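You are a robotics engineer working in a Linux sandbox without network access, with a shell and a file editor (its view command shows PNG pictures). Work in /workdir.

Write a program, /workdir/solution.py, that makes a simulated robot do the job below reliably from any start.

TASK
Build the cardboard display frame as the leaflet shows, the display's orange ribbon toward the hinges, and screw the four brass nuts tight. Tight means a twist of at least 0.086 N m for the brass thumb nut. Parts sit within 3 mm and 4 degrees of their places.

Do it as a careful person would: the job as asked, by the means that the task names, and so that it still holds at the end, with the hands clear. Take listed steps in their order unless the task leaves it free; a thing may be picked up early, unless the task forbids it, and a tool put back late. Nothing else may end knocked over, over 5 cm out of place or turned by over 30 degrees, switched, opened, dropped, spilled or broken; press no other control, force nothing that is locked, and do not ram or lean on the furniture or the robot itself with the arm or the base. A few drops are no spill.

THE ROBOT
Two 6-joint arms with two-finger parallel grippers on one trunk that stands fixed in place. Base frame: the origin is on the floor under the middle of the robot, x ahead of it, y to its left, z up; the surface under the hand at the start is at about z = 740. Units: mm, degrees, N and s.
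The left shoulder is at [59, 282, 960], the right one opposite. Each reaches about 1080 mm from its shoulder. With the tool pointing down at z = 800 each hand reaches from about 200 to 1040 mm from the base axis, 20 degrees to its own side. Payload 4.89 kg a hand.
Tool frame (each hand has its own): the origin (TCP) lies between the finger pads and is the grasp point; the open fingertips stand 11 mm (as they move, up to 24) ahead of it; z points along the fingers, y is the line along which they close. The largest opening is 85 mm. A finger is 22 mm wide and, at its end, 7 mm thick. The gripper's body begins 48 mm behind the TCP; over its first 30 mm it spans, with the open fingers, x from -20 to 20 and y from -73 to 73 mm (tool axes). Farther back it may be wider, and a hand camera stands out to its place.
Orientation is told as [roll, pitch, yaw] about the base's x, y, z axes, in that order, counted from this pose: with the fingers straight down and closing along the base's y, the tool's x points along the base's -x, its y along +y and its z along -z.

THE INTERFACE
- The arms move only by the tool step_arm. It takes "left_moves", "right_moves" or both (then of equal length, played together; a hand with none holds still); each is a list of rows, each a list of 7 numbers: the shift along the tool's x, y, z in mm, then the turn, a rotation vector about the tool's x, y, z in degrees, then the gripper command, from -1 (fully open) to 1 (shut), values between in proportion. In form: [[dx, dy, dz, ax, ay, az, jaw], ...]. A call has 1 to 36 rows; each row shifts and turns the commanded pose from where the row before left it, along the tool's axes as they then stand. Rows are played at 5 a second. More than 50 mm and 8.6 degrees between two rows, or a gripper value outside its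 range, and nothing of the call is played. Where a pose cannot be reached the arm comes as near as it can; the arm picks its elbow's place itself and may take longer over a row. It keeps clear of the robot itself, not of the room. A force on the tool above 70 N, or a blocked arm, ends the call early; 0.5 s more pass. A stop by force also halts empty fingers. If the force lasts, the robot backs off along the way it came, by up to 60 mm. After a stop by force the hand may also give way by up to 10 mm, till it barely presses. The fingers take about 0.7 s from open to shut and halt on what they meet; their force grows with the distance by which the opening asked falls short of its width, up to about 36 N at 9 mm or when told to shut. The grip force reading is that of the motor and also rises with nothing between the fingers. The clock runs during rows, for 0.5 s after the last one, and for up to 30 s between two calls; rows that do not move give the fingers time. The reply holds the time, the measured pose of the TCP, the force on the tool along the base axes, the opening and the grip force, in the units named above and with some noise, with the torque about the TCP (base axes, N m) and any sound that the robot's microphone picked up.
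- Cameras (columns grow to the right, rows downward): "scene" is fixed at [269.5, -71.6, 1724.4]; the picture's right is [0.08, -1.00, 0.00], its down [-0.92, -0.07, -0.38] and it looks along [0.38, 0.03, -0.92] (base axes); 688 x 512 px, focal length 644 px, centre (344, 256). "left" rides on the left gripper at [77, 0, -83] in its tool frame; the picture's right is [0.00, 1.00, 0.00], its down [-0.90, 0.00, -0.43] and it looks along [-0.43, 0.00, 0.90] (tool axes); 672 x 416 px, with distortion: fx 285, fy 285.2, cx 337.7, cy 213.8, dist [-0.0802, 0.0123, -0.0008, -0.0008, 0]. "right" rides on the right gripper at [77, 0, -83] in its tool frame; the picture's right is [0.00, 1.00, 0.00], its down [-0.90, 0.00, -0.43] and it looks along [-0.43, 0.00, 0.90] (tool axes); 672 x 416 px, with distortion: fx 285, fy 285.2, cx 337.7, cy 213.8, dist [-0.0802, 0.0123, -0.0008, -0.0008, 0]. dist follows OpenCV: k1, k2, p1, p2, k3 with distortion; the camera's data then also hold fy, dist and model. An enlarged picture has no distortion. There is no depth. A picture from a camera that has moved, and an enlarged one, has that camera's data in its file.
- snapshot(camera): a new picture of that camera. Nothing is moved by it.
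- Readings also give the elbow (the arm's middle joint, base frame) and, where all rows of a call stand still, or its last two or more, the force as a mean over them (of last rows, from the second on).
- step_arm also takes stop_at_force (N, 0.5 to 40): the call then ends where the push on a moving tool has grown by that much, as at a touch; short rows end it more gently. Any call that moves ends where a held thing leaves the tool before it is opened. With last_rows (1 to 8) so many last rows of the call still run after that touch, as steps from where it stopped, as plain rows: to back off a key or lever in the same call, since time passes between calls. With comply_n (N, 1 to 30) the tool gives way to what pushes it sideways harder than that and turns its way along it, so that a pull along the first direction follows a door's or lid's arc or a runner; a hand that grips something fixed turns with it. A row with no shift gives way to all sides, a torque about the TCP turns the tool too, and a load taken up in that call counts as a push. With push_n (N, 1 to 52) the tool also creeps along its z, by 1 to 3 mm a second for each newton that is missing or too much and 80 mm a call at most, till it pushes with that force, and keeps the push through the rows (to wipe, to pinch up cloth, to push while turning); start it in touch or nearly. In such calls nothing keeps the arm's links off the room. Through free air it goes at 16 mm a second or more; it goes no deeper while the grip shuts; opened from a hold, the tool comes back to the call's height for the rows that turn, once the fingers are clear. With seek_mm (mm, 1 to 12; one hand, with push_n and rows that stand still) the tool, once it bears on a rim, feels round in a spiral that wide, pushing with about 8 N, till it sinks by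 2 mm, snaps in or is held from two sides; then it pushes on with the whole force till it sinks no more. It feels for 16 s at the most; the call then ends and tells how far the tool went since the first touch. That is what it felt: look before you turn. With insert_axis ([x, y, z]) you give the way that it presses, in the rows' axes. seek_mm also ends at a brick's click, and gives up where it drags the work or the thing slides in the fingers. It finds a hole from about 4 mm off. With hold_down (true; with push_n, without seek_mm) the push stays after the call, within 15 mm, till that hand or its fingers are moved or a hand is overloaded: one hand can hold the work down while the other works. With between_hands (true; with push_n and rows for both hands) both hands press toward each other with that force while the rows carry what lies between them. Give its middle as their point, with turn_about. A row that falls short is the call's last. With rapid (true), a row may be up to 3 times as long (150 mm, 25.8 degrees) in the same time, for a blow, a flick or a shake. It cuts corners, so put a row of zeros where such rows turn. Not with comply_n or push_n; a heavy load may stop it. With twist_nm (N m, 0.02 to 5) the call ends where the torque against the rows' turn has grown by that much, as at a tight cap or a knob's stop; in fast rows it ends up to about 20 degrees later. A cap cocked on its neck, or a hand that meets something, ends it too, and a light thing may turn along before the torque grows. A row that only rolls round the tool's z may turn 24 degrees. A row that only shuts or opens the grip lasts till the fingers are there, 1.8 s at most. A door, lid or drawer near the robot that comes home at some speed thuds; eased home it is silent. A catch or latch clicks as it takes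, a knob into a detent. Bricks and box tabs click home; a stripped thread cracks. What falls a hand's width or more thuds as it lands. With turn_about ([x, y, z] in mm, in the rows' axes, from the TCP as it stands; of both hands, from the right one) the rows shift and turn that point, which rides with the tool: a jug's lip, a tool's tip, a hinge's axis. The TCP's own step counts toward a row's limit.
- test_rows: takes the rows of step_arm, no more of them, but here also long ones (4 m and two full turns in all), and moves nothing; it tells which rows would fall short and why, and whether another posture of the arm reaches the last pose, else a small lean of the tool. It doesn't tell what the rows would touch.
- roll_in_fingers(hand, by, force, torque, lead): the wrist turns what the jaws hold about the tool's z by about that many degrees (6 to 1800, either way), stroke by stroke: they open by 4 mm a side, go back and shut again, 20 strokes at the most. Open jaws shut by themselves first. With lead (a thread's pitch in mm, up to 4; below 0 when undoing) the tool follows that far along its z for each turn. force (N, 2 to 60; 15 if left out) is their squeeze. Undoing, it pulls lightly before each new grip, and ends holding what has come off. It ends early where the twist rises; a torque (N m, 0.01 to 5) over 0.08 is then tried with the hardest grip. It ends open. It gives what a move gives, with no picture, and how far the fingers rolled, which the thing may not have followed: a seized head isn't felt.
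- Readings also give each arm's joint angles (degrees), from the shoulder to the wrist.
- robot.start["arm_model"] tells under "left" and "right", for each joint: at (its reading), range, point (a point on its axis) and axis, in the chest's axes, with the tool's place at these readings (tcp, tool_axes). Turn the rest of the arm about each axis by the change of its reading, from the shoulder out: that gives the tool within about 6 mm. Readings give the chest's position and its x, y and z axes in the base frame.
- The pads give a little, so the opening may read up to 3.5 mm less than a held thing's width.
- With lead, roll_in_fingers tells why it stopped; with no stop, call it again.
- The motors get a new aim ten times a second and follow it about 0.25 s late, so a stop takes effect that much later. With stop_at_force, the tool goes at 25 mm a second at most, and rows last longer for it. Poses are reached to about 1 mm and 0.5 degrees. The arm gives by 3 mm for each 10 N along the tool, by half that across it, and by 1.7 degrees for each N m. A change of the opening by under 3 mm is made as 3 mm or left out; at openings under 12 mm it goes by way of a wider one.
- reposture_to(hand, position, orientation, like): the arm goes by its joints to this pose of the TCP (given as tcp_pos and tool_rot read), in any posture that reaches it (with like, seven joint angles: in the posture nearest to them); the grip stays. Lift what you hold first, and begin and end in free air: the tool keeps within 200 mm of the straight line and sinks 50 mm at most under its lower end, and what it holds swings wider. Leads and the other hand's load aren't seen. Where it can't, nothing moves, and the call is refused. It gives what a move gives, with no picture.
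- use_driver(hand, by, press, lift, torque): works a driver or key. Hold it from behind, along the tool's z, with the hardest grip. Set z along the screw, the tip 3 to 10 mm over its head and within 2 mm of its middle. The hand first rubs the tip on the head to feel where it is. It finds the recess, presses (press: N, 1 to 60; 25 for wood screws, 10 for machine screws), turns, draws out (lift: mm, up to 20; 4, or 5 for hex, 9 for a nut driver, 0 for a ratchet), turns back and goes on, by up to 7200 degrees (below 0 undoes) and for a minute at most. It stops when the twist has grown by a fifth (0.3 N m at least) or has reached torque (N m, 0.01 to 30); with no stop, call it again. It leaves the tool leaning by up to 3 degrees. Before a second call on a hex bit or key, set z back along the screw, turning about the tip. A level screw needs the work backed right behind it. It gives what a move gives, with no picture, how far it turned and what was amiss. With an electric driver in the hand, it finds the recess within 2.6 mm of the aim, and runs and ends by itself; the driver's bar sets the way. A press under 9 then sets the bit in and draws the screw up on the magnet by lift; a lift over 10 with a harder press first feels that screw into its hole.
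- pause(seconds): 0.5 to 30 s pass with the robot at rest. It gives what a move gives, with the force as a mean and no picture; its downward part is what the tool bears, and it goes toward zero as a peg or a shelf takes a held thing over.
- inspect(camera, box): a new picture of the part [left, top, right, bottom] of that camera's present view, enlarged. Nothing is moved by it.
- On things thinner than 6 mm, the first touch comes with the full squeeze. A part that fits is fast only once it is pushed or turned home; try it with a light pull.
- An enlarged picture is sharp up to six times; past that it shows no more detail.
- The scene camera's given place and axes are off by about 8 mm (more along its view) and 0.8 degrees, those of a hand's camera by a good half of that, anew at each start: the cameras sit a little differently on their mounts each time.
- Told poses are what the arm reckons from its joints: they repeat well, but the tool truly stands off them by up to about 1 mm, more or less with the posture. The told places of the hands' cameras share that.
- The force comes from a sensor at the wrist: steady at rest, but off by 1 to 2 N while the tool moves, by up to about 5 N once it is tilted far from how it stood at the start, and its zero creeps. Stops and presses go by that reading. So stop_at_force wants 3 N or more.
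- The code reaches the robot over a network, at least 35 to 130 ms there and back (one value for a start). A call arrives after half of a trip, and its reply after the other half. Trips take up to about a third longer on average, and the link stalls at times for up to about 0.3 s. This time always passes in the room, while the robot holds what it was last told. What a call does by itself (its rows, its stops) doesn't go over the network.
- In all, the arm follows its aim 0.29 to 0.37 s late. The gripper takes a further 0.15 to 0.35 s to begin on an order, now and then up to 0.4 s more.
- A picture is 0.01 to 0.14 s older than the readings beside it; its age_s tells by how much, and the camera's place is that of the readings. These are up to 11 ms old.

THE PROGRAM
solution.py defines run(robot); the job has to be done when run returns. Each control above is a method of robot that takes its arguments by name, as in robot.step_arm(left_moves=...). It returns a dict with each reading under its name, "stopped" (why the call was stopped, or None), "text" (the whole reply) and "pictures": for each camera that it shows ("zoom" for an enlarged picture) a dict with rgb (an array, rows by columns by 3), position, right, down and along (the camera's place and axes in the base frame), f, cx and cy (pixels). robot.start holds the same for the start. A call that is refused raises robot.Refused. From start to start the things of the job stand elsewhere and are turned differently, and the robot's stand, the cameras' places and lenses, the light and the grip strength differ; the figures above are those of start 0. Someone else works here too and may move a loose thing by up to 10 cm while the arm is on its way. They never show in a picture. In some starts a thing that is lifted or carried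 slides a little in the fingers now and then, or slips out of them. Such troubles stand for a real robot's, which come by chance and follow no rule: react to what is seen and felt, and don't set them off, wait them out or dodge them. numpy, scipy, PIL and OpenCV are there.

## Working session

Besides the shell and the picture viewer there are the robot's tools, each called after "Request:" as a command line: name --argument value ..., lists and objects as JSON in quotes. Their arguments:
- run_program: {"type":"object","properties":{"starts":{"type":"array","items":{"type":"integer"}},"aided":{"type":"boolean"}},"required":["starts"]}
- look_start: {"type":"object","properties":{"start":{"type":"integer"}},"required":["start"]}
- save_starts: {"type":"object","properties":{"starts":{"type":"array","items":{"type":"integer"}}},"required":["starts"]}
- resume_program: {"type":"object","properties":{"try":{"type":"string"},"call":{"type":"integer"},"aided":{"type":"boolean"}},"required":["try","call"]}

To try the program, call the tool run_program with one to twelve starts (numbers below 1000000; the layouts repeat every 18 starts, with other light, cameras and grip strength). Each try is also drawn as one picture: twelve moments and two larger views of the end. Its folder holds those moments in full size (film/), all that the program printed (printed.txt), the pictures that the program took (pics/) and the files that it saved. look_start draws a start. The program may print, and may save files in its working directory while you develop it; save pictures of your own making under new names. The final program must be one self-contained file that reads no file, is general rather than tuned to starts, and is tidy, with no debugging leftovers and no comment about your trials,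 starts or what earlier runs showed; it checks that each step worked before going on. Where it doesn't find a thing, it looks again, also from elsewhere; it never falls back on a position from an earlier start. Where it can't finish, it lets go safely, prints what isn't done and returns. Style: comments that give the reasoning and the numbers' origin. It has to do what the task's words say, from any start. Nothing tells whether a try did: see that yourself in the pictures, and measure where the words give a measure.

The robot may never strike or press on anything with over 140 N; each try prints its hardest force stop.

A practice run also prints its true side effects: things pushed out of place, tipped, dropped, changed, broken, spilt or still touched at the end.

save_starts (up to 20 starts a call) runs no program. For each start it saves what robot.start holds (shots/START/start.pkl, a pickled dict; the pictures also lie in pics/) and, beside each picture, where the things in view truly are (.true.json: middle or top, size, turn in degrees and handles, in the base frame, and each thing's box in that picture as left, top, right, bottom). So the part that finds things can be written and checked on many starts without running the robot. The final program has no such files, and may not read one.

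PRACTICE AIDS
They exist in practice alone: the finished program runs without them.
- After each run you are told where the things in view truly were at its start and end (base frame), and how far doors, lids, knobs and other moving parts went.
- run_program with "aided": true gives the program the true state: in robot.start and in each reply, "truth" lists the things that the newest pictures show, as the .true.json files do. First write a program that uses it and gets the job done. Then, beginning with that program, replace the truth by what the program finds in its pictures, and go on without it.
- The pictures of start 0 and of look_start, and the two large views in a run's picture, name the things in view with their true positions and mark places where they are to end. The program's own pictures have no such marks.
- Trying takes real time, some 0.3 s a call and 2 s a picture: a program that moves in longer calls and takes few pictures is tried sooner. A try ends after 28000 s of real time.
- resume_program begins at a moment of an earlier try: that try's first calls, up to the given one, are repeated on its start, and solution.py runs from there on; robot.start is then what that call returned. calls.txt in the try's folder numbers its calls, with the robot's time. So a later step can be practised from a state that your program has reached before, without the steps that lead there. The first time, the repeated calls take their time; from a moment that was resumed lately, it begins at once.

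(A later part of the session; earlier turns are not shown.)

```bash
cd /workdir && cat src/f_nuts.py
```

```text
# ---------------------------------------------------------------- the nuts

NUT_OPENING, NUT_SQUEEZE = 27.0, 11.0
# Leans at which camera and knuckles stay clear of the table.
LEANS = np.arange(-25.0, 51.0, 5.0)
# A stroke uses nearly the whole range of the last joint, in rows of 24 degrees.
STROKE_ROWS = 13
STROKE_ADVANCE = NUT_PITCH * STROKE_ROWS * 24.0 / 360.0
SEATED = LAYERS[-1][1] - NUT_BOTTOM
# The twist aimed at (N m) is well over the 0.086 asked, for the sensor's error. A weak grip slips
# just short of it, and then has to show the lesser one.
FULL_TWIST, LEAST_TWIST = 0.14, 0.10


def nut_depth(axis_z):
    """How far a nut reaches below its middle, for this upward part of its axis."""
    slant = np.sqrt(1.0 - np.minimum(axis_z ** 2, 1.0))
    return np.maximum(NUT_TOP * np.abs(axis_z) + 7.6 * slant, -NUT_BOTTOM * axis_z + 5.2 * slant)


def keeps(reference, level_weight, height_weight):
    """Conditions for a fit from one view: the nut stays near this place, and keeps this axis."""
    def conditions(frame):
        shift = (frame[:3, 3] - reference[:3, 3]) * [level_weight, level_weight, height_weight]
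        return np.concatenate([shift, 0.15 * np.degrees(frame[:3, 2] - reference[:3, 2])])
    return conditions


class Ground:
    """How far each place around a nut is from anything but bare table."""

    def __init__(self, views, nut, table_z):
        plans = [Plan([view], np.array([*nut[:2, 3], table_z + 2.0]), 160.0, 2.0) for view in views]
        self.points = plans[0].points
        # Fingers and shadows move between the views; what lies on the table does not.
        clutter = np.all([plan.clutter() for plan in plans], axis=0)
        clutter &= np.linalg.norm(self.points[..., :2] - nut[:2, 3], axis=-1) > 10.0
        clutter = ndimage.binary_opening(clutter, np.ones((2, 2)))
        self.room = 2.0 * ndimage.distance_transform_edt(np.pad(~clutter, 1))[1:-1, 1:-1]

    def crowding(self, point, yaw):
        """How much stands where the open fingers would come down."""
        feet = carry(flat_pose(point, yaw), grid_points((-11, -4, 4, 11), (-20, -15, -10, 10, 15, 20)))
        index = np.rint((feet - self.points[0, 0])[:, :2] / 2.0).astype(int)
        return np.maximum(0.0, 4.0 - self.room[index[:, 0], index[:, 1]]).mean()

    def free_places(self, near):
        """Bare places with room for the fingers, the roomy and near ones first."""
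        points, room = self.points[::4, ::4].reshape(-1, 3), self.room[::4, ::4].ravel()
        score = np.minimum(room, 40.0) - 0.08 * np.linalg.norm(points - near, axis=1)
        return [points[index] for index in np.argsort(-score) if room[index] > 20.0]


class Fastener:
    def __init__(self, bench):
        self.bench, self.room = bench, bench.room
        self.spots, self.misses = [], []
        self.begun, self.tight = set(), set()

    def fasten_all(self):
        """All four nuts are begun before any is tightened. The frame lies loose on the table,
        so for the tightening one hand holds it down while the other turns."""
        bench = self.bench
        for _ in range(50):
            if len(self.begun) < len(HOLES) and bench.attempt(self.next_nut) is False:
                break
        left, right = bench.arms
        right_end = 1 if bench.plate[1, 0] < 0 else -1
        for worker, holder, end in ((right, left, right_end), (left, right, -right_end)):
            for _ in range(4):
                studs = [k for k in sorted(self.begun - self.tight) if HOLES[k, 0] * end > 0]
                if studs:
                    bench.attempt(self.tighten_end, worker, holder, end, studs)

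    def stud(self, k, height):
        return carry(self.bench.plate, HOLES[k] + height * UP)

    def find_spots(self):
        """Places off the finished studs that may be nuts. Each failure at a place counts against
        it, and twice if nothing like a nut showed there; the search goes on till a likely place is found."""
        bench, self.spots = self.bench, []
        for views, _, seen in bench.overviews():
            taken = [carry(plate, HOLES[k] + SEATED * UP) for k in self.begun for plate in (seen, bench.plate)]
            self.spots += [spot for spot in NUT.spots(bench.table_plan(views, 1.0))
                           if all(np.linalg.norm(np.cross(unit(spot - views[0].eye), spot - nut)) > 16.0 for nut in taken)
                           and np.linalg.norm(spot - seen[:3, 3]) < 450.0 and self.missed(spot) < 6]
            self.spots.sort(key=self.missed)
            log("spots", [s[:2].round().tolist() for s in self.spots])  #D
            if self.spots and self.missed(self.spots[0]) < 2:
                break
        bench.stale = False

    def missed(self, spot):
        return sum(np.linalg.norm(spot - miss) < 15.0 for miss in self.misses)

    def next_nut(self):
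        """Takes one nut a step further: onto a stud, or first upright and within easy reach.
        Gives False when there is none left to be found."""
        bench = self.bench
        if bench.stale or not self.spots or self.missed(self.spots[0]):
            self.find_spots()
        if not self.spots:
            return False
        spot = self.spots.pop(0)
        arm = bench.use(min(bench.arms, key=lambda arm: arm.strain(pose(spot + 60.0 * UP, TOOL_DOWN)) - arm.outward * spot[1] / 100))
        bench.measure_stack(arm)
        swing = 17.0 * self.missed(spot)
        self.misses += [spot, spot]
        middle, wides, nears = self.sight(arm, spot, swing)
        self.misses.pop()
        nut, share = NUT.find_pose(nears, middle)
        log("nut", arm.side, fmt(nut), "share %.2f" % share, middle.round(1))  #D
        if share < 0.45:
            raise Trouble("what seemed to be a nut does not show as one from close by")
        self.room.include(nut[:3, 3] + NUT_RADIUS * heading(np.arange(0.0, 360.0, 45.0)))
        for k in range(len(HOLES)):
            if level_gap(pose(self.stud(k, 0.0)), nut) < 3.0 and self.on_stud(arm, k, nut[:3, 3]) is not None:
                return True
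        ground = Ground(wides, nut, bench.table_z)
        held, lean = self.pick(arm, nut, self.grips(arm, nut, ground))
        self.misses.pop()
        free = [k for k in range(len(HOLES)) if k not in self.begun and self.room.allows(arm, self.turning_pose(arm, self.stud(k, 70.0)))]
        # For turning, it must lie along the tool's axis with half its knurl between the pads.
        if free and tilt_of(held) > 174.0 and abs(held[0, 3]) < 2.5 and held[2, 3] < finger_reach(2 * NUT_RADIUS) + 0.5:
            self.begin(arm, held, max(free, key=lambda k: -arm.outward * self.stud(k, 0.0)[1]))
        else:
            self.lay_anew(arm, ground, held, lean)
        return True

    def sight(self, arm, spot, swing):
        """Looks from two sides, which tells a nut from a drawing of one. Gives its place and the wide
        and near views. swing turns both viewpoints round it, for a new look after a failure."""
        arm.opening = FULL_OPEN
        wides, nears, points = [], [], []
        for side in (-50.0, 50.0):
            arm.travel(self.room.viewpoint(arm, spot, 105.0, arm.bearing(spot) + swing + side))
            wides.append(arm.look([spot], 110.0))
            seen = NUT.spots(Plan(wides[-1:], spot, 60.0, 1.0))
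            spot = min(seen, key=lambda point, spot=spot: np.linalg.norm(point - spot), default=None)
            if spot is None:
                raise Trouble("no nut lies where one seemed to be")
            points.append(spot)
            nears.append(arm.look([spot], 22.0))
        middle, miss = crossing([view.eye for view in wides], points)
        log("   crossing", middle.round(1), "miss %.1f" % miss)  #D
        if miss > 4.0 or not 1.0 < middle[2] - self.bench.table_z < 50.0:
            raise Trouble("no nut lies where one seemed to be")
        return middle, wides, nears

    def grips(self, arm, nut, ground):
        """Grips across the knurl, best first: the tool's pose, and the lean at which to set the nut
        down again. A change of lean between taking and setting down tips the nut by as much."""
        middle, axis = nut[:3, 3], nut[:3, 2]
        standing = abs(axis[2]) > 0.97
        support = middle[2] - nut_depth(axis[2])
        # On the peg strip, 8 mm high, the fingertips stay above the pegs' 6 mm.
        floor = support + (6.8 if 5.0 < support - self.bench.table_z < 11.0 else 0.8)
        azimuth = np.degrees(np.arctan2(axis[1], axis[0]))
        along_knurl = np.linspace(-NUT_TOP, NUT_TOP, 10)
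        options = []
        sines, cosines = np.sin(np.radians(LEANS)), np.cos(np.radians(LEANS))
        for yaw, aside in itertools.product(np.arange(0.0, 360.0, 15.0) if standing else (azimuth, azimuth + 180.0), (0, -3, 3, -6, 6)):
            crowding = ground.crowding(middle + aside * heading(yaw), yaw)
            tipped = np.degrees(np.arctan2(axis @ heading(yaw), axis[2]))
            for lean, sin, cos in zip(LEANS, sines, cosines):
                depth = min(3.5 if standing else 5.0, (middle[2] - floor - 11.0 * abs(sin) - aside * sin) / cos)
                covered = (depth + along_knurl * np.cos(np.radians(tipped - lean)) > 0.0).sum()
                if covered < 5:
                    continue
                left = np.radians(np.abs(wrap(tipped + LEANS - lean)))
                fall = np.maximum(0.0, depth * cosines + 11.0 * np.abs(sines) + aside * sines - nut_depth(np.cos(left)))
                costs = np.degrees(left) + 1.5 * fall + 0.1 * np.abs(LEANS)
                axes = tool_axes(yaw, lean)
                tool = pose(middle - axes @ [aside, 0.0, finger_reach(2 * NUT_RADIUS) - depth], axes)
                cost = costs.min() - covered + 0.1 * abs(lean) + 0.3 * abs(aside) + 15.0 * crowding
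                # An upright nut that is taken straight and centred needs no setting down.
                cost -= 10.0 * (axis[2] > 0.97 and lean == aside == 0)
                options.append((cost + abs(wrap(yaw - arm.bearing(middle) - 40.0)) / 100, tool, LEANS[costs.argmin()]))
        chosen = []
        for _, tool, lean in sorted(options, key=lambda option: option[0]):
            distinct = all(abs(tool[:3, 1] @ other[:3, 1]) < 0.8 for other, _ in chosen)
            if distinct and self.room.allows(arm, tool) and self.room.allows(arm, raised(tool, 40.0)):
                chosen.append((tool, lean))
        return chosen

    def pick(self, arm, nut, grips):
        """Takes up the nut with the first grip that finds room. Gives the nut's pose in the tool's
        frame and that grip's lean for setting down."""
        for tool, lean in grips:
            arm.opening = NUT_OPENING
            arm.travel(raised(tool, 25.0))
            seen, share = fit([arm.look([nut[:3, 3]], 20.0)], NUT, nut, conditions=keeps(nut, 0.0, 3.0))
            log("   over nut", fmt(seen), "share %.2f" % share, "tool", fmt(tool), "put lean", lean)  #D
            if share < 0.45 or gap(seen, nut)[0] > 4.0:
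                raise Trouble("the nut is no longer where it was seen")
            tool = pose(seen[:3, 3] - nut[:3, 3]) @ tool
            arm.settle(raised(tool, 18.0))
            if arm.lower(tool, 4.0):
                # On something as low as the peg strip the tips still reach 3 mm down the knurl.
                if arm.tool[2, 3] > tool[2, 3] + 1.8 and fingertips(arm.tool, NUT_OPENING)[:, 2].max() > seen[2, 3] + 1.5:
                    arm.rise(25.0)
                    continue
                arm.rise(0.8)
            # 5 mm under the knurl's width gives about 18 N.
            if not 13.5 < arm.grip(NUT_SQUEEZE) < 17.0:
                raise Trouble(f"the fingers closed to {arm.read('grip_width')} mm, not on the nut")
            arm.way_back, held = arm.tool, inverse(arm.tool) @ seen
            held[1, 3] = 0.0
            arm.rise(30.0)
            return self.held_pose(arm, held), lean
        raise Trouble("the fingers find no way to the nut")

    @staticmethod
    def held_pose(arm, held):
        """Where the nut lies in the hand now. One view tells its distance poorly, so it is taken
        to lie as deep between the pads as it did, as far as the picture allows."""
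        view = arm.look([carry(arm.tool, held[:3, 3])], 20.0)
        expected = arm.tool_at(view) @ held
        frame, share = fit([view], NUT, expected, (4.0,) + NUT.reaches, keeps(expected, 0.0, 2.0))
        free = fit([view], NUT, frame)[0]  #D
        log("   nut held", fmt(inverse(arm.tool_at(view)) @ frame), "share %.2f" % share, "was", held[:3, 3].round(2), "free", fmt(inverse(arm.tool_at(view)) @ free), "w", arm.read("grip_width"), arm.read("grip_force"))  #D
        if share < 0.45:
            raise Trouble("the nut is not in the hand as it was")
        return inverse(arm.tool_at(view)) @ frame

    def lay_anew(self, arm, ground, held, lean):
        """Sets the nut down on bare table near the plate, from where it is taken again."""
        bench = self.bench
        for place in ground.free_places(bench.plate[:3, 3])[:150]:
            if min(other.strain(pose(place + 60.0 * UP, TOOL_DOWN)) for other in bench.arms) > 0.0:
                continue
            for swing in sorted(range(-150, 151, 30), key=abs):
                axes = tool_axes(yaw_of(arm.aim) + 180.0 + swing, lean)
                tool = pose(place - axes @ held[:3, 3], axes)
                lowest = min(fingertips(tool, 2 * NUT_RADIUS)[:, 2].min(), place[2] - nut_depth((tool @ held)[2, 2]))
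                tool = raised(tool, bench.table_z - lowest)
                if self.room.allows(arm, tool) and self.room.allows(arm, raised(tool, 55.0)):
                    log("   lay anew", fmt(tool), "nut", fmt(tool @ held))  #D
                    arm.travel(raised(tool, 20.0), hang=6.0)
                    arm.lower(raised(tool, -3.0), 3.5)
                    arm.way_back = None
                    arm.grip(NUT_OPENING + 6.0)
                    arm.rise(30.0)
                    self.spots.insert(0, place + 8.0 * UP)
                    return
        raise Trouble("there is no free place to set the nut down")

    @staticmethod
    def turning_pose(arm, point):
        """Fingers down, the last joint wound back for a whole stroke."""
        return pose(point, tool_axes(arm.bearing(point) + 12.0 * STROKE_ROWS))

    def begin(self, arm, held, k):
        """Sets the nut on the stud, whose tip enters it by 3 mm, and gives it two strokes."""
        over = self.turning_pose(arm, self.stud(k, STUD_TOP - NUT_BOTTOM))
        # From 22 mm up the camera sees the stud past the nut.
        arm.travel(raised(over @ pose(-held[:3, 3]), 22.0), hang=6.0)
        over = pose(self.bench.stud_shift(arm, HOLES[k:k + 1])) @ over
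        for _ in range(4):
            held = self.held_pose(arm, held)
            if (over @ held)[2, 2] < np.cos(np.radians(6.0)):
                raise Trouble("the nut lies aslant in the fingers")
            touching = over @ pose(-held[:3, 3])
            arm.settle(raised(touching, 4.0))
            touched = arm.lower(raised(arm.aim, -11.0), 4.0)
            sunk = touching[2, 3] - arm.tool[2, 3]
            log("   on stud", k, "touched", touched, "sunk %.2f" % sunk, (arm.tool[:2, 3] - touching[:2, 3]).round(2), arm.read("wrist_force"))  #D
            if not touched:
                raise Trouble("the nut met no stud")
            if sunk > 1.5:
                break
            # It stood on the tip, which tells how deep it really lies between the pads.
            held[2, 3] -= sunk
            arm.rise(7.0)
        else:
            raise Trouble("the nut does not go onto the stud")
        arm.way_back = None
        self.wind(arm, 2, held[:3, 3])
        left_at = carry(arm.tool, held[:3, 3])
        arm.rise(25.0)
        if self.on_stud(arm, k, left_at) is None:
            raise Trouble("the nut does not sit on its stud")

    @staticmethod
    def wind(arm, strokes, centre=(0.0, 0.0, 0.0)):
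        """Turns the nut clockwise, stroke by stroke, following its thread down, until it resists.
        centre is the nut's place in the tool's frame. Ends open; tells whether it resisted."""
        start, angles = arm.aim @ pose(centre), 24.0 * np.arange(STROKE_ROWS + 1)
        for stroke in range(strokes):
            depths = stroke * STROKE_ADVANCE + NUT_PITCH * angles / 360.0
            if stroke:
                # The way back starts from where the hand truly is, so that errors do not add up.
                arm.aim = arm.tool
                if arm.play([start @ nudge([0, 0, depths[0], 0, 0, angle]) @ inverse(pose(centre)) for angle in angles[::-1]]):
                    raise Trouble(f"the open hand was stopped beside the nut ({arm.reply['stopped']})")
            if arm.opening != NUT_SQUEEZE and not 13.5 < arm.grip(NUT_SQUEEZE) < 17.5:
                raise Trouble(f"the fingers closed to {arm.read('grip_width')} mm, not on the nut")
            forward = [start @ nudge([0, 0, depth, 0, 0, angle]) @ inverse(pose(centre)) for depth, angle in zip(depths, angles)]
            # Running down takes up to 0.05 N m.
            stopped = arm.play(forward, twist_nm=0.09)
            log("   stroke", stroke, arm.tool[:3, 3].round(1), arm.read("wrist_force"), arm.read("wrist_torque"), arm.read("grip_width"))  #D
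            arm.grip(NUT_OPENING)
            if stopped:
                return True
        return False

    def on_stud(self, arm, k, middle):
        """The pose of the nut that stands upright on this stud, or None. Notes which it was.
        middle is where to expect it, as the hand drags the loose frame a little."""
        arm.opening = max(arm.opening, NUT_OPENING + 16.0)
        arm.travel(self.room.viewpoint(arm, middle, 65.0, yaw_of(arm.aim) + 180.0))
        nut, share = fit([arm.look([middle], 20.0)], NUT, pose(middle), (4.0,) + NUT.reaches, keeps(pose(middle), 1.0, 0.3))
        log("   nut on stud", k, fmt(inverse(self.bench.plate @ pose(HOLES[k])) @ nut), "share %.2f" % share, "off expected", (nut[:3, 3] - middle).round(2))  #D
        if share < 0.5 or level_gap(nut, pose(middle)) > 3.5 or tilt_of(nut) > 7.0:
            self.begun.discard(k)
            return None
        self.begun.add(k)
        return nut

    def hold_frame(self, arm, end):
        """Shut fingertips press with 10 N on the bezel's end bar, between two studs. The hand leans
        45 degrees outward, which leaves the other one room to turn."""
        plate = self.bench.plate
        arm.opening = 0.0
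        for swing, (yaw, roll) in itertools.product((0, -25, 25, -50, 50), ((90, 45), (-90, -45))):
            axes = tool_axes(yaw_of(plate) + 90.0 * (1 + end) + swing + yaw, 0.0, roll)
            tool = pose(carry(plate, [64.0 * end, 0.0, 0.0]) - finger_reach(0.0) * axes[:, 2], axes)
            tool = raised(tool, plate[2, 3] + self.bench.stack_top - fingertips(tool, 0.0)[:, 2].min())
            if self.room.allows(arm, raised(tool, 8.0)) and self.room.allows(arm, raised(tool, 35.0)):
                arm.travel(arm.cleared(tool))
                touched = arm.lower(raised(tool, -9.0), 4.0)
                log("holder", arm.side, touched, fmt(arm.tool), "vs", fmt(tool))  #D
                if not touched or abs(arm.tool[2, 3] - tool[2, 3]) > 6.0:
                    raise Trouble("the holding hand does not find the bezel's top")
                arm.play([arm.aim] * 5, push_n=10.0, hold_down=True, insert_axis=(-axes[2]).round(4).tolist())
                return
        raise Trouble(f"the {arm.side} hand cannot reach the frame to hold it")

    def tighten_end(self, worker, holder, end, studs):
        bench = self.bench
        if bench.stale:
            next(bench.overviews())
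            bench.stale = False
        bench.measure_stack(bench.use(worker), end)
        self.hold_frame(holder, -end)
        for k in studs:
            self.tighten(worker, k, end)
        bench.park(worker)
        holder.rise(30.0)

    def tighten(self, arm, k, end):
        """Runs the nut down and twists it tight. It counts as tight when the wrist has felt the
        twist and the picture shows the nut down on the bezel; one just begun stands 3.5 mm higher."""
        twisted = False
        for _ in range(4):
            self.bench.measure_stack(arm, end)
            nut = self.on_stud(arm, k, self.stud(k, SEATED + 1.5))
            if nut is None:
                raise Trouble("a nut is missing from its stud")
            if twisted and nut[2, 3] < self.stud(k, SEATED + 1.8)[2]:
                self.tight.add(k)
                return
            # The fingertips end 1 mm above the knurl's lower rim.
            tool = self.turning_pose(arm, nut[:3, 3] + (finger_reach(2 * NUT_RADIUS) - 3.5) * UP)
            arm.opening = NUT_OPENING
            arm.travel(raised(tool, 15.0))
            if arm.lower(tool, 4.0):
                raise Trouble("the fingers met something beside the nut")
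            arm.settle(tool)
            resisted = self.wind(arm, 7)
            twisted = resisted and self.twist(arm, FULL_TWIST, 240.0)
            if resisted and not twisted and self.twist(arm, LEAST_TWIST, 120.0):
                twisted = True
                # In case the nut has only now come down on the bezel.
                self.twist(arm, FULL_TWIST, 60.0)
            arm.rise(25.0)
        raise Trouble("a nut does not come tight")

    @staticmethod
    def twist(arm, torque, turn_by):
        """From the last joint's middle, with the hardest grip. Tells whether the torque was felt."""
        arm.move(pose(arm.aim[:3, 3], tool_axes(arm.bearing(arm.aim[:3, 3]) + 60.0)))
        stopped = arm.call("roll_in_fingers", hand=arm.side, by=turn_by, force=36.0, torque=torque, lead=NUT_PITCH)
        log("   final", [l for l in arm.reply["text"].split("\n") if l.startswith(("fingers", "strokes", "stopped"))])  #D
        arm.aim = arm.tool
        arm.grip(NUT_OPENING)
        return "torque asked" in (stopped or "")


def run(robot):
    robot = robot if type(robot).__name__ == "Replay" else Recorder(robot)  #D
    bench = Bench(robot)
    fastener = Fastener(bench)
    if all(any(bench.attempt(bench.calibrate, arm) for _ in range(4)) for arm in bench.arms):
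        Stacker(bench).lay_all()
    if bench.level == len(LAYERS):
        __import__("pickle").dump(dict(start={k: v for k, v in robot.start.items() if k != "pictures"}, pics={c: {k: v for k, v in p.items() if k != "rgb"} for c, p in robot.start["pictures"].items()}, corr=[a.correction for a in bench.arms], plate=bench.plate, ground=bench.room.ground, t=CLOCK[0]), open("state.pkl", "wb"))  #D
        fastener.fasten_all()
    for arm in bench.arms:
        bench.attempt(bench.park, arm)
    undone = [f"lay the {part.name}" for part, _ in LAYERS[bench.level:]]
    if len(fastener.tight) < len(HOLES):
        undone.append(f"screw {len(HOLES) - len(fastener.tight)} of the nuts tight")
    log("end")  #D
    print("Not done: " + ", ".join(undone) + "." if undone else "The frame is built and its four nuts are tight.")
```

```bash
cd /workdir && ls runs | tail -14; d=runs/047_start415; ls $d; awk -F/ '$1>=480 && $1<=1130' $d/log.txt | cut -c1-220 | head -220
```

```text
046_start410
046_start411
047_start412
047_start413
047_start414
047_start415
047_start416
047_start417
047_start419
047_start425
047_start427
047_start429
047_start433
047_start437
calls.txt
film
film.png
log.txt
pics
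poses.txt
printed.txt
replies.pkl
solution.py
state.pkl
482/155    stroke 1 [709.2 -30.5 796.3] [ 0.2 -0.2  0.4] [-0.07 -0.07  0.03] 15.9
488/156    nut on stud 1 [ 1.09  0.24 28.48] yaw 28.08 tilt 1.66 share 0.97 off expected [-0.02 -0.05 -0.49]
498/157    outline shares [np.float64(0.96), np.float64(0.96)]
498/159    joint [662.57  27.56 746.64] yaw -27.68 tilt 0.00 share 0.73
498/159 plate right [662.57  27.56 746.64] yaw -27.68 tilt 0.00 share 0.73
502/160 PRINT Noticed: no nut lies where one seemed to be.
502/160 TROUBLE in next_nut
511/169 overview plate [658.46  33.41 762.79] yaw -26.91 tilt 0.09
511/169 spots [[519.0, -71.0], [576.0, -76.0], [723.0, 176.0], [893.0, 288.0], [331.0, -91.0]]
520/170    outline shares [np.float64(0.94), np.float64(0.95)]
520/172    joint [662.74  27.37 746.58] yaw -27.69 tilt 0.00 share 0.70
520/172 plate right [662.74  27.37 746.58] yaw -27.69 tilt 0.00 share 0.70
527/176    crossing [521.4 -75.7 748.5] miss 0.1
527/176 nut right [520.88 -76.1  747.42] yaw 0.01 tilt 1.02 share 0.95 [521.4 -75.7 748.5]
530/177    over nut [520.98 -76.21 747.39] yaw 0.01 tilt 1.19 share 1.00 tool [520.88 -76.1  768.45] yaw -105.00 tilt 180.00 put lean 0.0
539/178    nut held [-0.86  0.01 20.45] yaw -105.10 tilt 178.05 share 0.94 was [-0.47  0.   20.31] free [-2.25 -0.07 22.25] yaw -105.11 tilt 178.02 w 15.7 21.3
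539/178    stop right 541.4 stopped in row 9 (right hand): the held thing left the tool; the commanded pose is now the measured one [0.5 0.1 0.1]
541/178 PRINT Noticed: the right hand did not get to [618.  87. 823.] (stopped in row 9 (right hand): the held thing left the tool; the commanded pose is now the measured one).
541/178 TROUBLE in next_nut
553/187 overview plate [658.46  33.42 762.79] yaw -26.91 tilt 0.08
553/187 spots [[576.0, -76.0], [723.0, 176.0], [893.0, 288.0], [542.0, -27.0], [331.0, -91.0]]
562/188    outline shares [np.float64(0.95), np.float64(0.94)]
562/190    joint [662.52  27.66 746.57] yaw -27.66 tilt 0.00 share 0.73
562/190 plate right [662.52  27.66 746.57] yaw -27.66 tilt 0.00 share 0.73
570/194    crossing [577.4 -83.  752.5] miss 0.5
570/194 nut right [577.72 -82.66 747.8 ] yaw 0.01 tilt 0.72 share 0.90 [577.4 -83.  752.5]
573/195    over nut [577.87 -82.8  747.78] yaw 0.01 tilt 0.99 share 0.99 tool [577.72 -82.66 768.83] yaw -120.00 tilt 180.00 put lean 0.0
581/196    nut held [ 0.36  0.   19.98] yaw -119.99 tilt 177.64 share 0.93 was [ 0.24  0.   19.82] free [-1.38 -0.08 22.26] yaw -119.98 tilt 177.41 w 15.7 21.7
587/197    near studs [-0.14  0.5   0.  ] share 1.00
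587/198    nut held [ 1.13  0.07 20.13] yaw -119.94 tilt 176.70 share 0.69 was [ 0.36  0.   19.98] free [-1.73 -0.08 23.73] yaw -119.96 tilt 177.83 w 15.7 21.9
588/198    stop right 589.8 stopped in row 4 (right hand): the force on the tool changed by as much as was asked; the commanded pose now l [0.6 0.1 0.3]
590/198    on stud 3 touched True sunk 1.61 [0.29 0.3 ] [0.6 0.1 0.3]
594/198    stroke 0 [617.   86.7 797.8] [2.8 0.9 2. ] [-0.09  0.07  0.  ] 15.7
606/198    stroke 1 [616.4  87.5 797. ] [ 1.6 -0.7  2.8] [0.  0.2 0. ] 15.9
612/199    nut on stud 3 [-0.12  1.37 28.54] yaw 27.67 tilt 2.59 share 0.93 off expected [ 0.13 -0.24 -1.74]
621/200    outline shares [np.float64(0.81), np.float64(0.82)]
621/202    joint [661.44  29.17 746.77] yaw -28.52 tilt 0.00 share 0.73
621/202 plate left [661.44  29.17 746.77] yaw -28.52 tilt 0.00 share 0.73
630/206    crossing [726.8 166.1 747.2] miss 0.2
630/206 nut left [725.85 165.52 747.34] yaw 0.00 tilt 0.99 share 0.96 [726.8 166.1 747.2]
634/207    over nut [726.14 165.43 747.32] yaw -0.00 tilt 1.51 share 1.00 tool [725.85 165.52 768.37] yaw -135.00 tilt 180.00 put lean 0.0
643/208    nut held [-0.35 -0.02 21.38] yaw -135.17 tilt 177.62 share 1.00 was [-0.12  0.   21.28] free [-1.44 -0.09 22.83] yaw -135.18 tilt 177.64 w 15.9 22.0
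649/209    near studs [ 0.88 -0.07  0.  ] share 0.96
649/210    nut held [-0.41 -0.04 21.46] yaw -135.14 tilt 176.40 share 0.87 was [-0.35 -0.02 21.38] free [-1.21 -0.08 22.51] yaw -135.12 tilt 175.63 w 15.9 21.5
651/210    stop left 652.5 stopped in row 4 (left hand): the force on the tool changed by as much as was asked; the commanded pose now li [0.  0.6 0.6]
652/210    on stud 0 touched True sunk 3.53 [ 0.67 -0.55] [0.  0.6 0.6]
657/210    stroke 0 [738.1  23.2 797.3] [-0.1  0.3  2.7] [-0.08 -0.08  0.02] 15.9
669/210    stroke 1 [738.1  23.2 796.7] [0.1 0.  2.1] [-0.05 -0.06  0.02] 15.9
675/211    nut on stud 0 [ 1.47 -0.1  28.56] yaw 28.51 tilt 1.50 share 0.97 off expected [-0.15  0.04  1.29]
681/212    outline shares [np.float64(0.78), np.float64(0.77)]
681/214    joint [663.24  29.63 746.89] yaw -30.36 tilt 0.00 share 0.61
681/214 plate left [663.24  29.63 746.89] yaw -30.36 tilt 0.00 share 0.61
684/215 PRINT Noticed: no nut lies where one seemed to be.
684/215 TROUBLE in next_nut
694/224 overview plate [659.28  35.33 762.16] yaw -29.49 tilt 0.07
694/224 spots [[899.0, 307.0], [542.0, -27.0], [1044.0, 170.0], [331.0, -91.0]]
702/225    outline shares [np.float64(0.78), np.float64(0.76)]
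702/227    joint [663.41  29.79 746.96] yaw -30.35 tilt 0.00 share 0.61
702/227 plate left [663.41  29.79 746.96] yaw -30.35 tilt 0.00 share 0.61
706/228 PRINT Noticed: no nut lies where one seemed to be.
706/228 TROUBLE in next_nut
715/237 overview plate [659.28  35.33 762.16] yaw -29.49 tilt 0.07
715/237 spots [[542.0, -27.0], [1044.0, 170.0], [331.0, -91.0], [899.0, 307.0]]
725/238    outline shares [np.float64(0.89), np.float64(0.89)]
725/240    joint [663.53  29.46 746.66] yaw -30.19 tilt 0.00 share 0.59
725/240 plate right [663.53  29.46 746.66] yaw -30.19 tilt 0.00 share 0.59
732/244    crossing [545.4 -32.7 748.5] miss 0.1
732/244 nut right [545.61 -31.85 744.37] yaw -45.33 tilt 92.19 share 0.47 [545.4 -32.7 748.5]
736/245    over nut [545.9  -32.94 744.37] yaw -49.96 tilt 95.16 share 0.27 tool [552.22 -24.79 762.53] yaw -133.14 tilt 135.00 put lean -25.0
736/245 PRINT Noticed: the nut is no longer where it was seen.
736/245 TROUBLE in next_nut
746/254 overview plate [659.27  35.3  762.29] yaw -29.50 tilt 0.07
746/254 spots [[1044.0, 170.0], [542.0, -27.0], [331.0, -91.0], [899.0, 307.0]]
755/255    outline shares [np.float64(0.77), np.float64(0.75)]
755/257    joint [663.33  29.73 747.01] yaw -30.35 tilt 0.00 share 0.61
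755/257 plate left [663.33  29.73 747.01] yaw -30.35 tilt 0.00 share 0.61
755/257 PRINT Noticed: the left hand cannot get a view of [1044.  170.  752.].
755/257 TROUBLE in next_nut
765/266 overview plate [659.28  35.31 762.24] yaw -29.49 tilt 0.07
765/266 spots [[542.0, -27.0], [331.0, -91.0], [899.0, 307.0], [1044.0, 170.0]]
773/267    outline shares [np.float64(0.88), np.float64(0.87)]
773/269    joint [663.47  29.45 746.86] yaw -30.21 tilt 0.00 share 0.58
773/269 plate right [663.47  29.45 746.86] yaw -30.21 tilt 0.00 share 0.58
781/273    crossing [545.2 -32.4 748.6] miss 0.3
781/273 nut right [544.27 -33.63 748.25] yaw -0.19 tilt 164.39 share 0.46 [545.2 -32.4 748.6]
786/274    over nut [543.43 -34.69 748.25] yaw -0.15 tilt 167.18 share 0.44 tool [555.27 -32.43 767.8 ] yaw -173.75 tilt 135.00 put lean -25.0
786/274 PRINT Noticed: the nut is no longer where it was seen.
786/274 TROUBLE in next_nut
796/283 overview plate [659.27  35.32 762.22] yaw -29.49 tilt 0.07
796/283 spots [[331.0, -91.0], [899.0, 307.0], [542.0, -27.0], [1044.0, 170.0]]
815/295 overview plate None
815/295 spots [[331.0, -91.0], [899.0, 307.0], [542.0, -27.0], [1044.0, 170.0], [539.0, -30.0]]
815/295 overview plate [662.95  27.96 745.77] yaw -29.61 tilt 0.03
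815/295 spots [[331.0, -91.0], [899.0, 307.0], [542.0, -27.0], [1044.0, 170.0], [539.0, -30.0]]
815/295 overview plate [662.18  29.97 749.16] yaw -30.20 tilt 0.12
815/295 spots [[331.0, -91.0], [899.0, 307.0], [542.0, -27.0], [1044.0, 170.0], [539.0, -30.0], [543.0, -32.0]]
839/307 overview plate [660.59  25.28 749.45] yaw -30.05 tilt 0.06
839/307 spots [[690.0, 45.0], [669.0, 57.0], [331.0, -91.0], [899.0, 307.0], [542.0, -27.0], [1044.0, 170.0], [539.0, -30.0], [543.0, -32.0], [542.0, -37.0]]
846/308    outline shares [np.float64(0.76), np.float64(0.78)]
846/310    joint [663.29  29.71 747.  ] yaw -30.32 tilt 0.00 share 0.61
846/310 plate left [663.29  29.71 747.  ] yaw -30.32 tilt 0.00 share 0.61
854/314    crossing [739.3  24.1 774.4] miss 0.9
854/314 nut left [737.36  23.41 775.93] yaw 0.03 tilt 2.97 share 0.90 [739.3  24.1 774.4]
856/315    nut on stud 0 [-0.48  0.97 28.33] yaw 30.32 tilt 1.99 share 0.98 off expected [ 0.35 -0.19 -0.59]
859/316    outline shares [np.float64(0.85), np.float64(0.85)]
859/318    joint [663.25  29.54 746.74] yaw -30.33 tilt 0.00 share 0.62
859/318 plate left [663.25  29.54 746.74] yaw -30.33 tilt 0.00 share 0.62
867/322    crossing [620.1  90.9 775. ] miss 0.2
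867/322 nut left [619.75  91.3  775.96] yaw 0.05 tilt 2.94 share 0.89 [620.1  90.9 775. ]
869/323    nut on stud 3 [-0.62  0.46 28.49] yaw 30.30 tilt 2.18 share 0.94 off expected [ 0.15  0.04 -0.74]
872/332 overview plate [659.28  35.33 762.16] yaw -29.49 tilt 0.07
872/332 spots [[331.0, -91.0], [899.0, 307.0], [542.0, -27.0], [1044.0, 170.0]]
893/344 overview plate None
893/344 spots [[331.0, -91.0], [899.0, 307.0], [542.0, -27.0], [1044.0, 170.0], [539.0, -29.0]]
893/344 overview plate [662.9   27.93 745.48] yaw -30.36 tilt 0.03
893/344 spots [[331.0, -91.0], [899.0, 307.0], [542.0, -27.0], [1044.0, 170.0], [539.0, -29.0], [539.0, -31.0]]
893/344 overview plate [662.32  29.75 749.05] yaw -30.29 tilt 0.12
893/344 spots [[331.0, -91.0], [899.0, 307.0], [542.0, -27.0], [1044.0, 170.0], [539.0, -29.0], [539.0, -31.0], [543.0, -32.0]]
914/356 overview plate [660.86  25.75 748.73] yaw -29.91 tilt 0.05
914/356 spots [[668.0, 57.0], [690.0, 45.0], [331.0, -91.0], [899.0, 307.0], [542.0, -27.0], [1044.0, 170.0], [539.0, -29.0], [539.0, -31.0], [543.0, -32.0], [542.0, -37.0]]
921/357    outline shares [np.float64(0.82), np.float64(0.83)]
921/359    joint [663.2   29.73 746.82] yaw -30.32 tilt 0.00 share 0.62
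921/359 plate left [663.2   29.73 746.82] yaw -30.32 tilt 0.00 share 0.62
928/363    crossing [621.   91.5 774.9] miss 0.4
928/363 nut left [620.05  91.16 775.68] yaw 0.05 tilt 4.52 share 0.90 [621.   91.5 774.9]
931/364    nut on stud 3 [-0.3   0.45 28.36] yaw 30.33 tilt 1.97 share 0.94 off expected [ 0.06  0.21 -0.5 ]
934/373 overview plate [659.28  35.31 762.24] yaw -29.49 tilt 0.07
934/373 spots [[331.0, -91.0], [899.0, 307.0], [542.0, -27.0], [1044.0, 170.0]]
955/385 overview plate None
955/385 spots [[331.0, -91.0], [899.0, 307.0], [542.0, -27.0], [1044.0, 170.0], [539.0, -30.0]]
955/385 overview plate [663.01  28.25 746.19] yaw -30.09 tilt 0.05
955/385 spots [[331.0, -91.0], [899.0, 307.0], [542.0, -27.0], [1044.0, 170.0], [539.0, -30.0], [540.0, -31.0]]
955/385 overview plate [662.22  30.35 749.62] yaw -30.29 tilt 0.12
955/385 spots [[331.0, -91.0], [899.0, 307.0], [542.0, -27.0], [1044.0, 170.0], [539.0, -30.0], [540.0, -31.0], [543.0, -32.0]]
979/397 overview plate [662.4   27.56 747.14] yaw -29.76 tilt 0.10
979/397 spots [[690.0, 45.0], [331.0, -91.0], [899.0, 307.0], [542.0, -27.0], [1044.0, 170.0], [539.0, -30.0], [540.0, -31.0], [543.0, -32.0], [542.0, -37.0], [668.0, 58.0]]
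985/398    outline shares [np.float64(0.78), np.float64(0.78)]
985/400    joint [663.27  29.72 746.92] yaw -30.36 tilt 0.00 share 0.62
985/400 plate left [663.27  29.72 746.92] yaw -30.36 tilt 0.00 share 0.62
992/404    crossing [738.   24.3 774.3] miss 0.0
992/404 nut left [737.46  23.29 775.77] yaw 0.04 tilt 2.56 share 0.95 [738.   24.3 774.3]
994/405    nut on stud 0 [-0.54  1.06 28.4 ] yaw 30.34 tilt 1.78 share 0.98 off expected [ 0.23  0.01 -0.45]
998/414 overview plate [659.29  35.33 762.14] yaw -29.49 tilt 0.08
998/414 spots [[331.0, -91.0], [899.0, 307.0], [542.0, -27.0], [1044.0, 170.0]]
1017/426 overview plate None
1017/426 spots [[331.0, -91.0], [899.0, 307.0], [542.0, -27.0], [1044.0, 170.0], [539.0, -30.0]]
1017/426 overview plate [662.17  27.16 745.41] yaw -29.92 tilt 0.02
1017/426 spots [[331.0, -91.0], [899.0, 307.0], [542.0, -27.0], [1044.0, 170.0], [539.0, -30.0], [539.0, -31.0]]
1017/426 overview plate [662.09  29.91 749.  ] yaw -30.28 tilt 0.12
1017/426 spots [[331.0, -91.0], [899.0, 307.0], [542.0, -27.0], [1044.0, 170.0], [539.0, -30.0], [539.0, -31.0], [543.0, -32.0]]
1040/438 overview plate [662.44  28.19 746.38] yaw -29.61 tilt 0.11
1040/438 spots [[331.0, -91.0], [899.0, 307.0], [542.0, -27.0], [1044.0, 170.0], [539.0, -30.0], [539.0, -31.0], [543.0, -32.0], [541.0, -37.0], [691.0, 44.0], [668.0, 57.0]]
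1040/438 overview plate [662.73  28.62 747.18] yaw -29.98 tilt 0.26
1040/438 spots [[1055.0, 139.0], [994.0, 228.0], [331.0, -91.0], [899.0, 307.0], [542.0, -27.0], [1044.0, 170.0], [539.0, -30.0], [539.0, -31.0], [543.0, -32.0], [541.0, -37.0], [691.0, 44.0], [668.0, 57.0], [543.0, -34.
1051/439    outline shares [np.float64(0.75), np.float64(0.75)]
1051/441    joint [663.27  29.68 747.02] yaw -30.32 tilt 0.00 share 0.61
1051/441 plate left [663.27  29.68 747.02] yaw -30.32 tilt 0.00 share 0.61
1051/441 PRINT Noticed: the left hand cannot get a view of [1055.  139.  752.].
1051/441 TROUBLE in next_nut
1061/450 overview plate [659.29  35.33 762.15] yaw -29.51 tilt 0.07
1061/450 spots [[331.0, -91.0], [899.0, 307.0], [542.0, -27.0], [1044.0, 170.0]]
1079/462 overview plate None
1079/462 spots [[331.0, -91.0], [899.0, 307.0], [542.0, -27.0], [1044.0, 170.0], [539.0, -30.0]]
1079/462 overview plate [662.53  27.93 746.32] yaw -29.28 tilt 0.06
1079/462 spots [[331.0, -91.0], [899.0, 307.0], [542.0, -27.0], [1044.0, 170.0], [539.0, -30.0], [540.0, -31.0]]
1079/462 overview plate [662.31  29.98 749.51] yaw -30.22 tilt 0.11
1079/462 spots [[331.0, -91.0], [899.0, 307.0], [542.0, -27.0], [1044.0, 170.0], [539.0, -30.0], [540.0, -31.0], [543.0, -32.0]]
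1101/474 overview plate [661.5   26.59 748.02] yaw -29.96 tilt 0.09
1101/474 spots [[331.0, -91.0], [899.0, 307.0], [542.0, -27.0], [1044.0, 170.0], [539.0, -30.0], [540.0, -31.0], [543.0, -32.0], [542.0, -37.0], [692.0, 44.0], [668.0, 58.0]]
1101/474 overview plate [662.73  28.49 747.4 ] yaw -29.98 tilt 0.26
1101/474 spots [[995.0, 229.0], [331.0, -91.0], [899.0, 307.0], [542.0, -27.0], [1044.0, 170.0], [539.0, -30.0], [540.0, -31.0], [543.0, -32.0], [542.0, -37.0], [692.0, 44.0], [668.0, 58.0], [543.0, -34.0], [1056.0, 139.
1111/475    outline shares [np.float64(0.8), np.float64(0.8)]
1111/477    joint [663.28  29.63 746.83] yaw -30.33 tilt 0.00 share 0.62
1111/477 plate left [663.28  29.63 746.83] yaw -30.33 tilt 0.00 share 0.62
1116/478 PRINT Noticed: no nut lies where one seemed to be.
1116/478 TROUBLE in next_nut
1126/487 overview plate [659.28  35.33 762.15] yaw -29.49 tilt 0.07
1126/487 spots [[331.0, -91.0], [899.0, 307.0], [542.0, -27.0], [1044.0, 170.0]]
```

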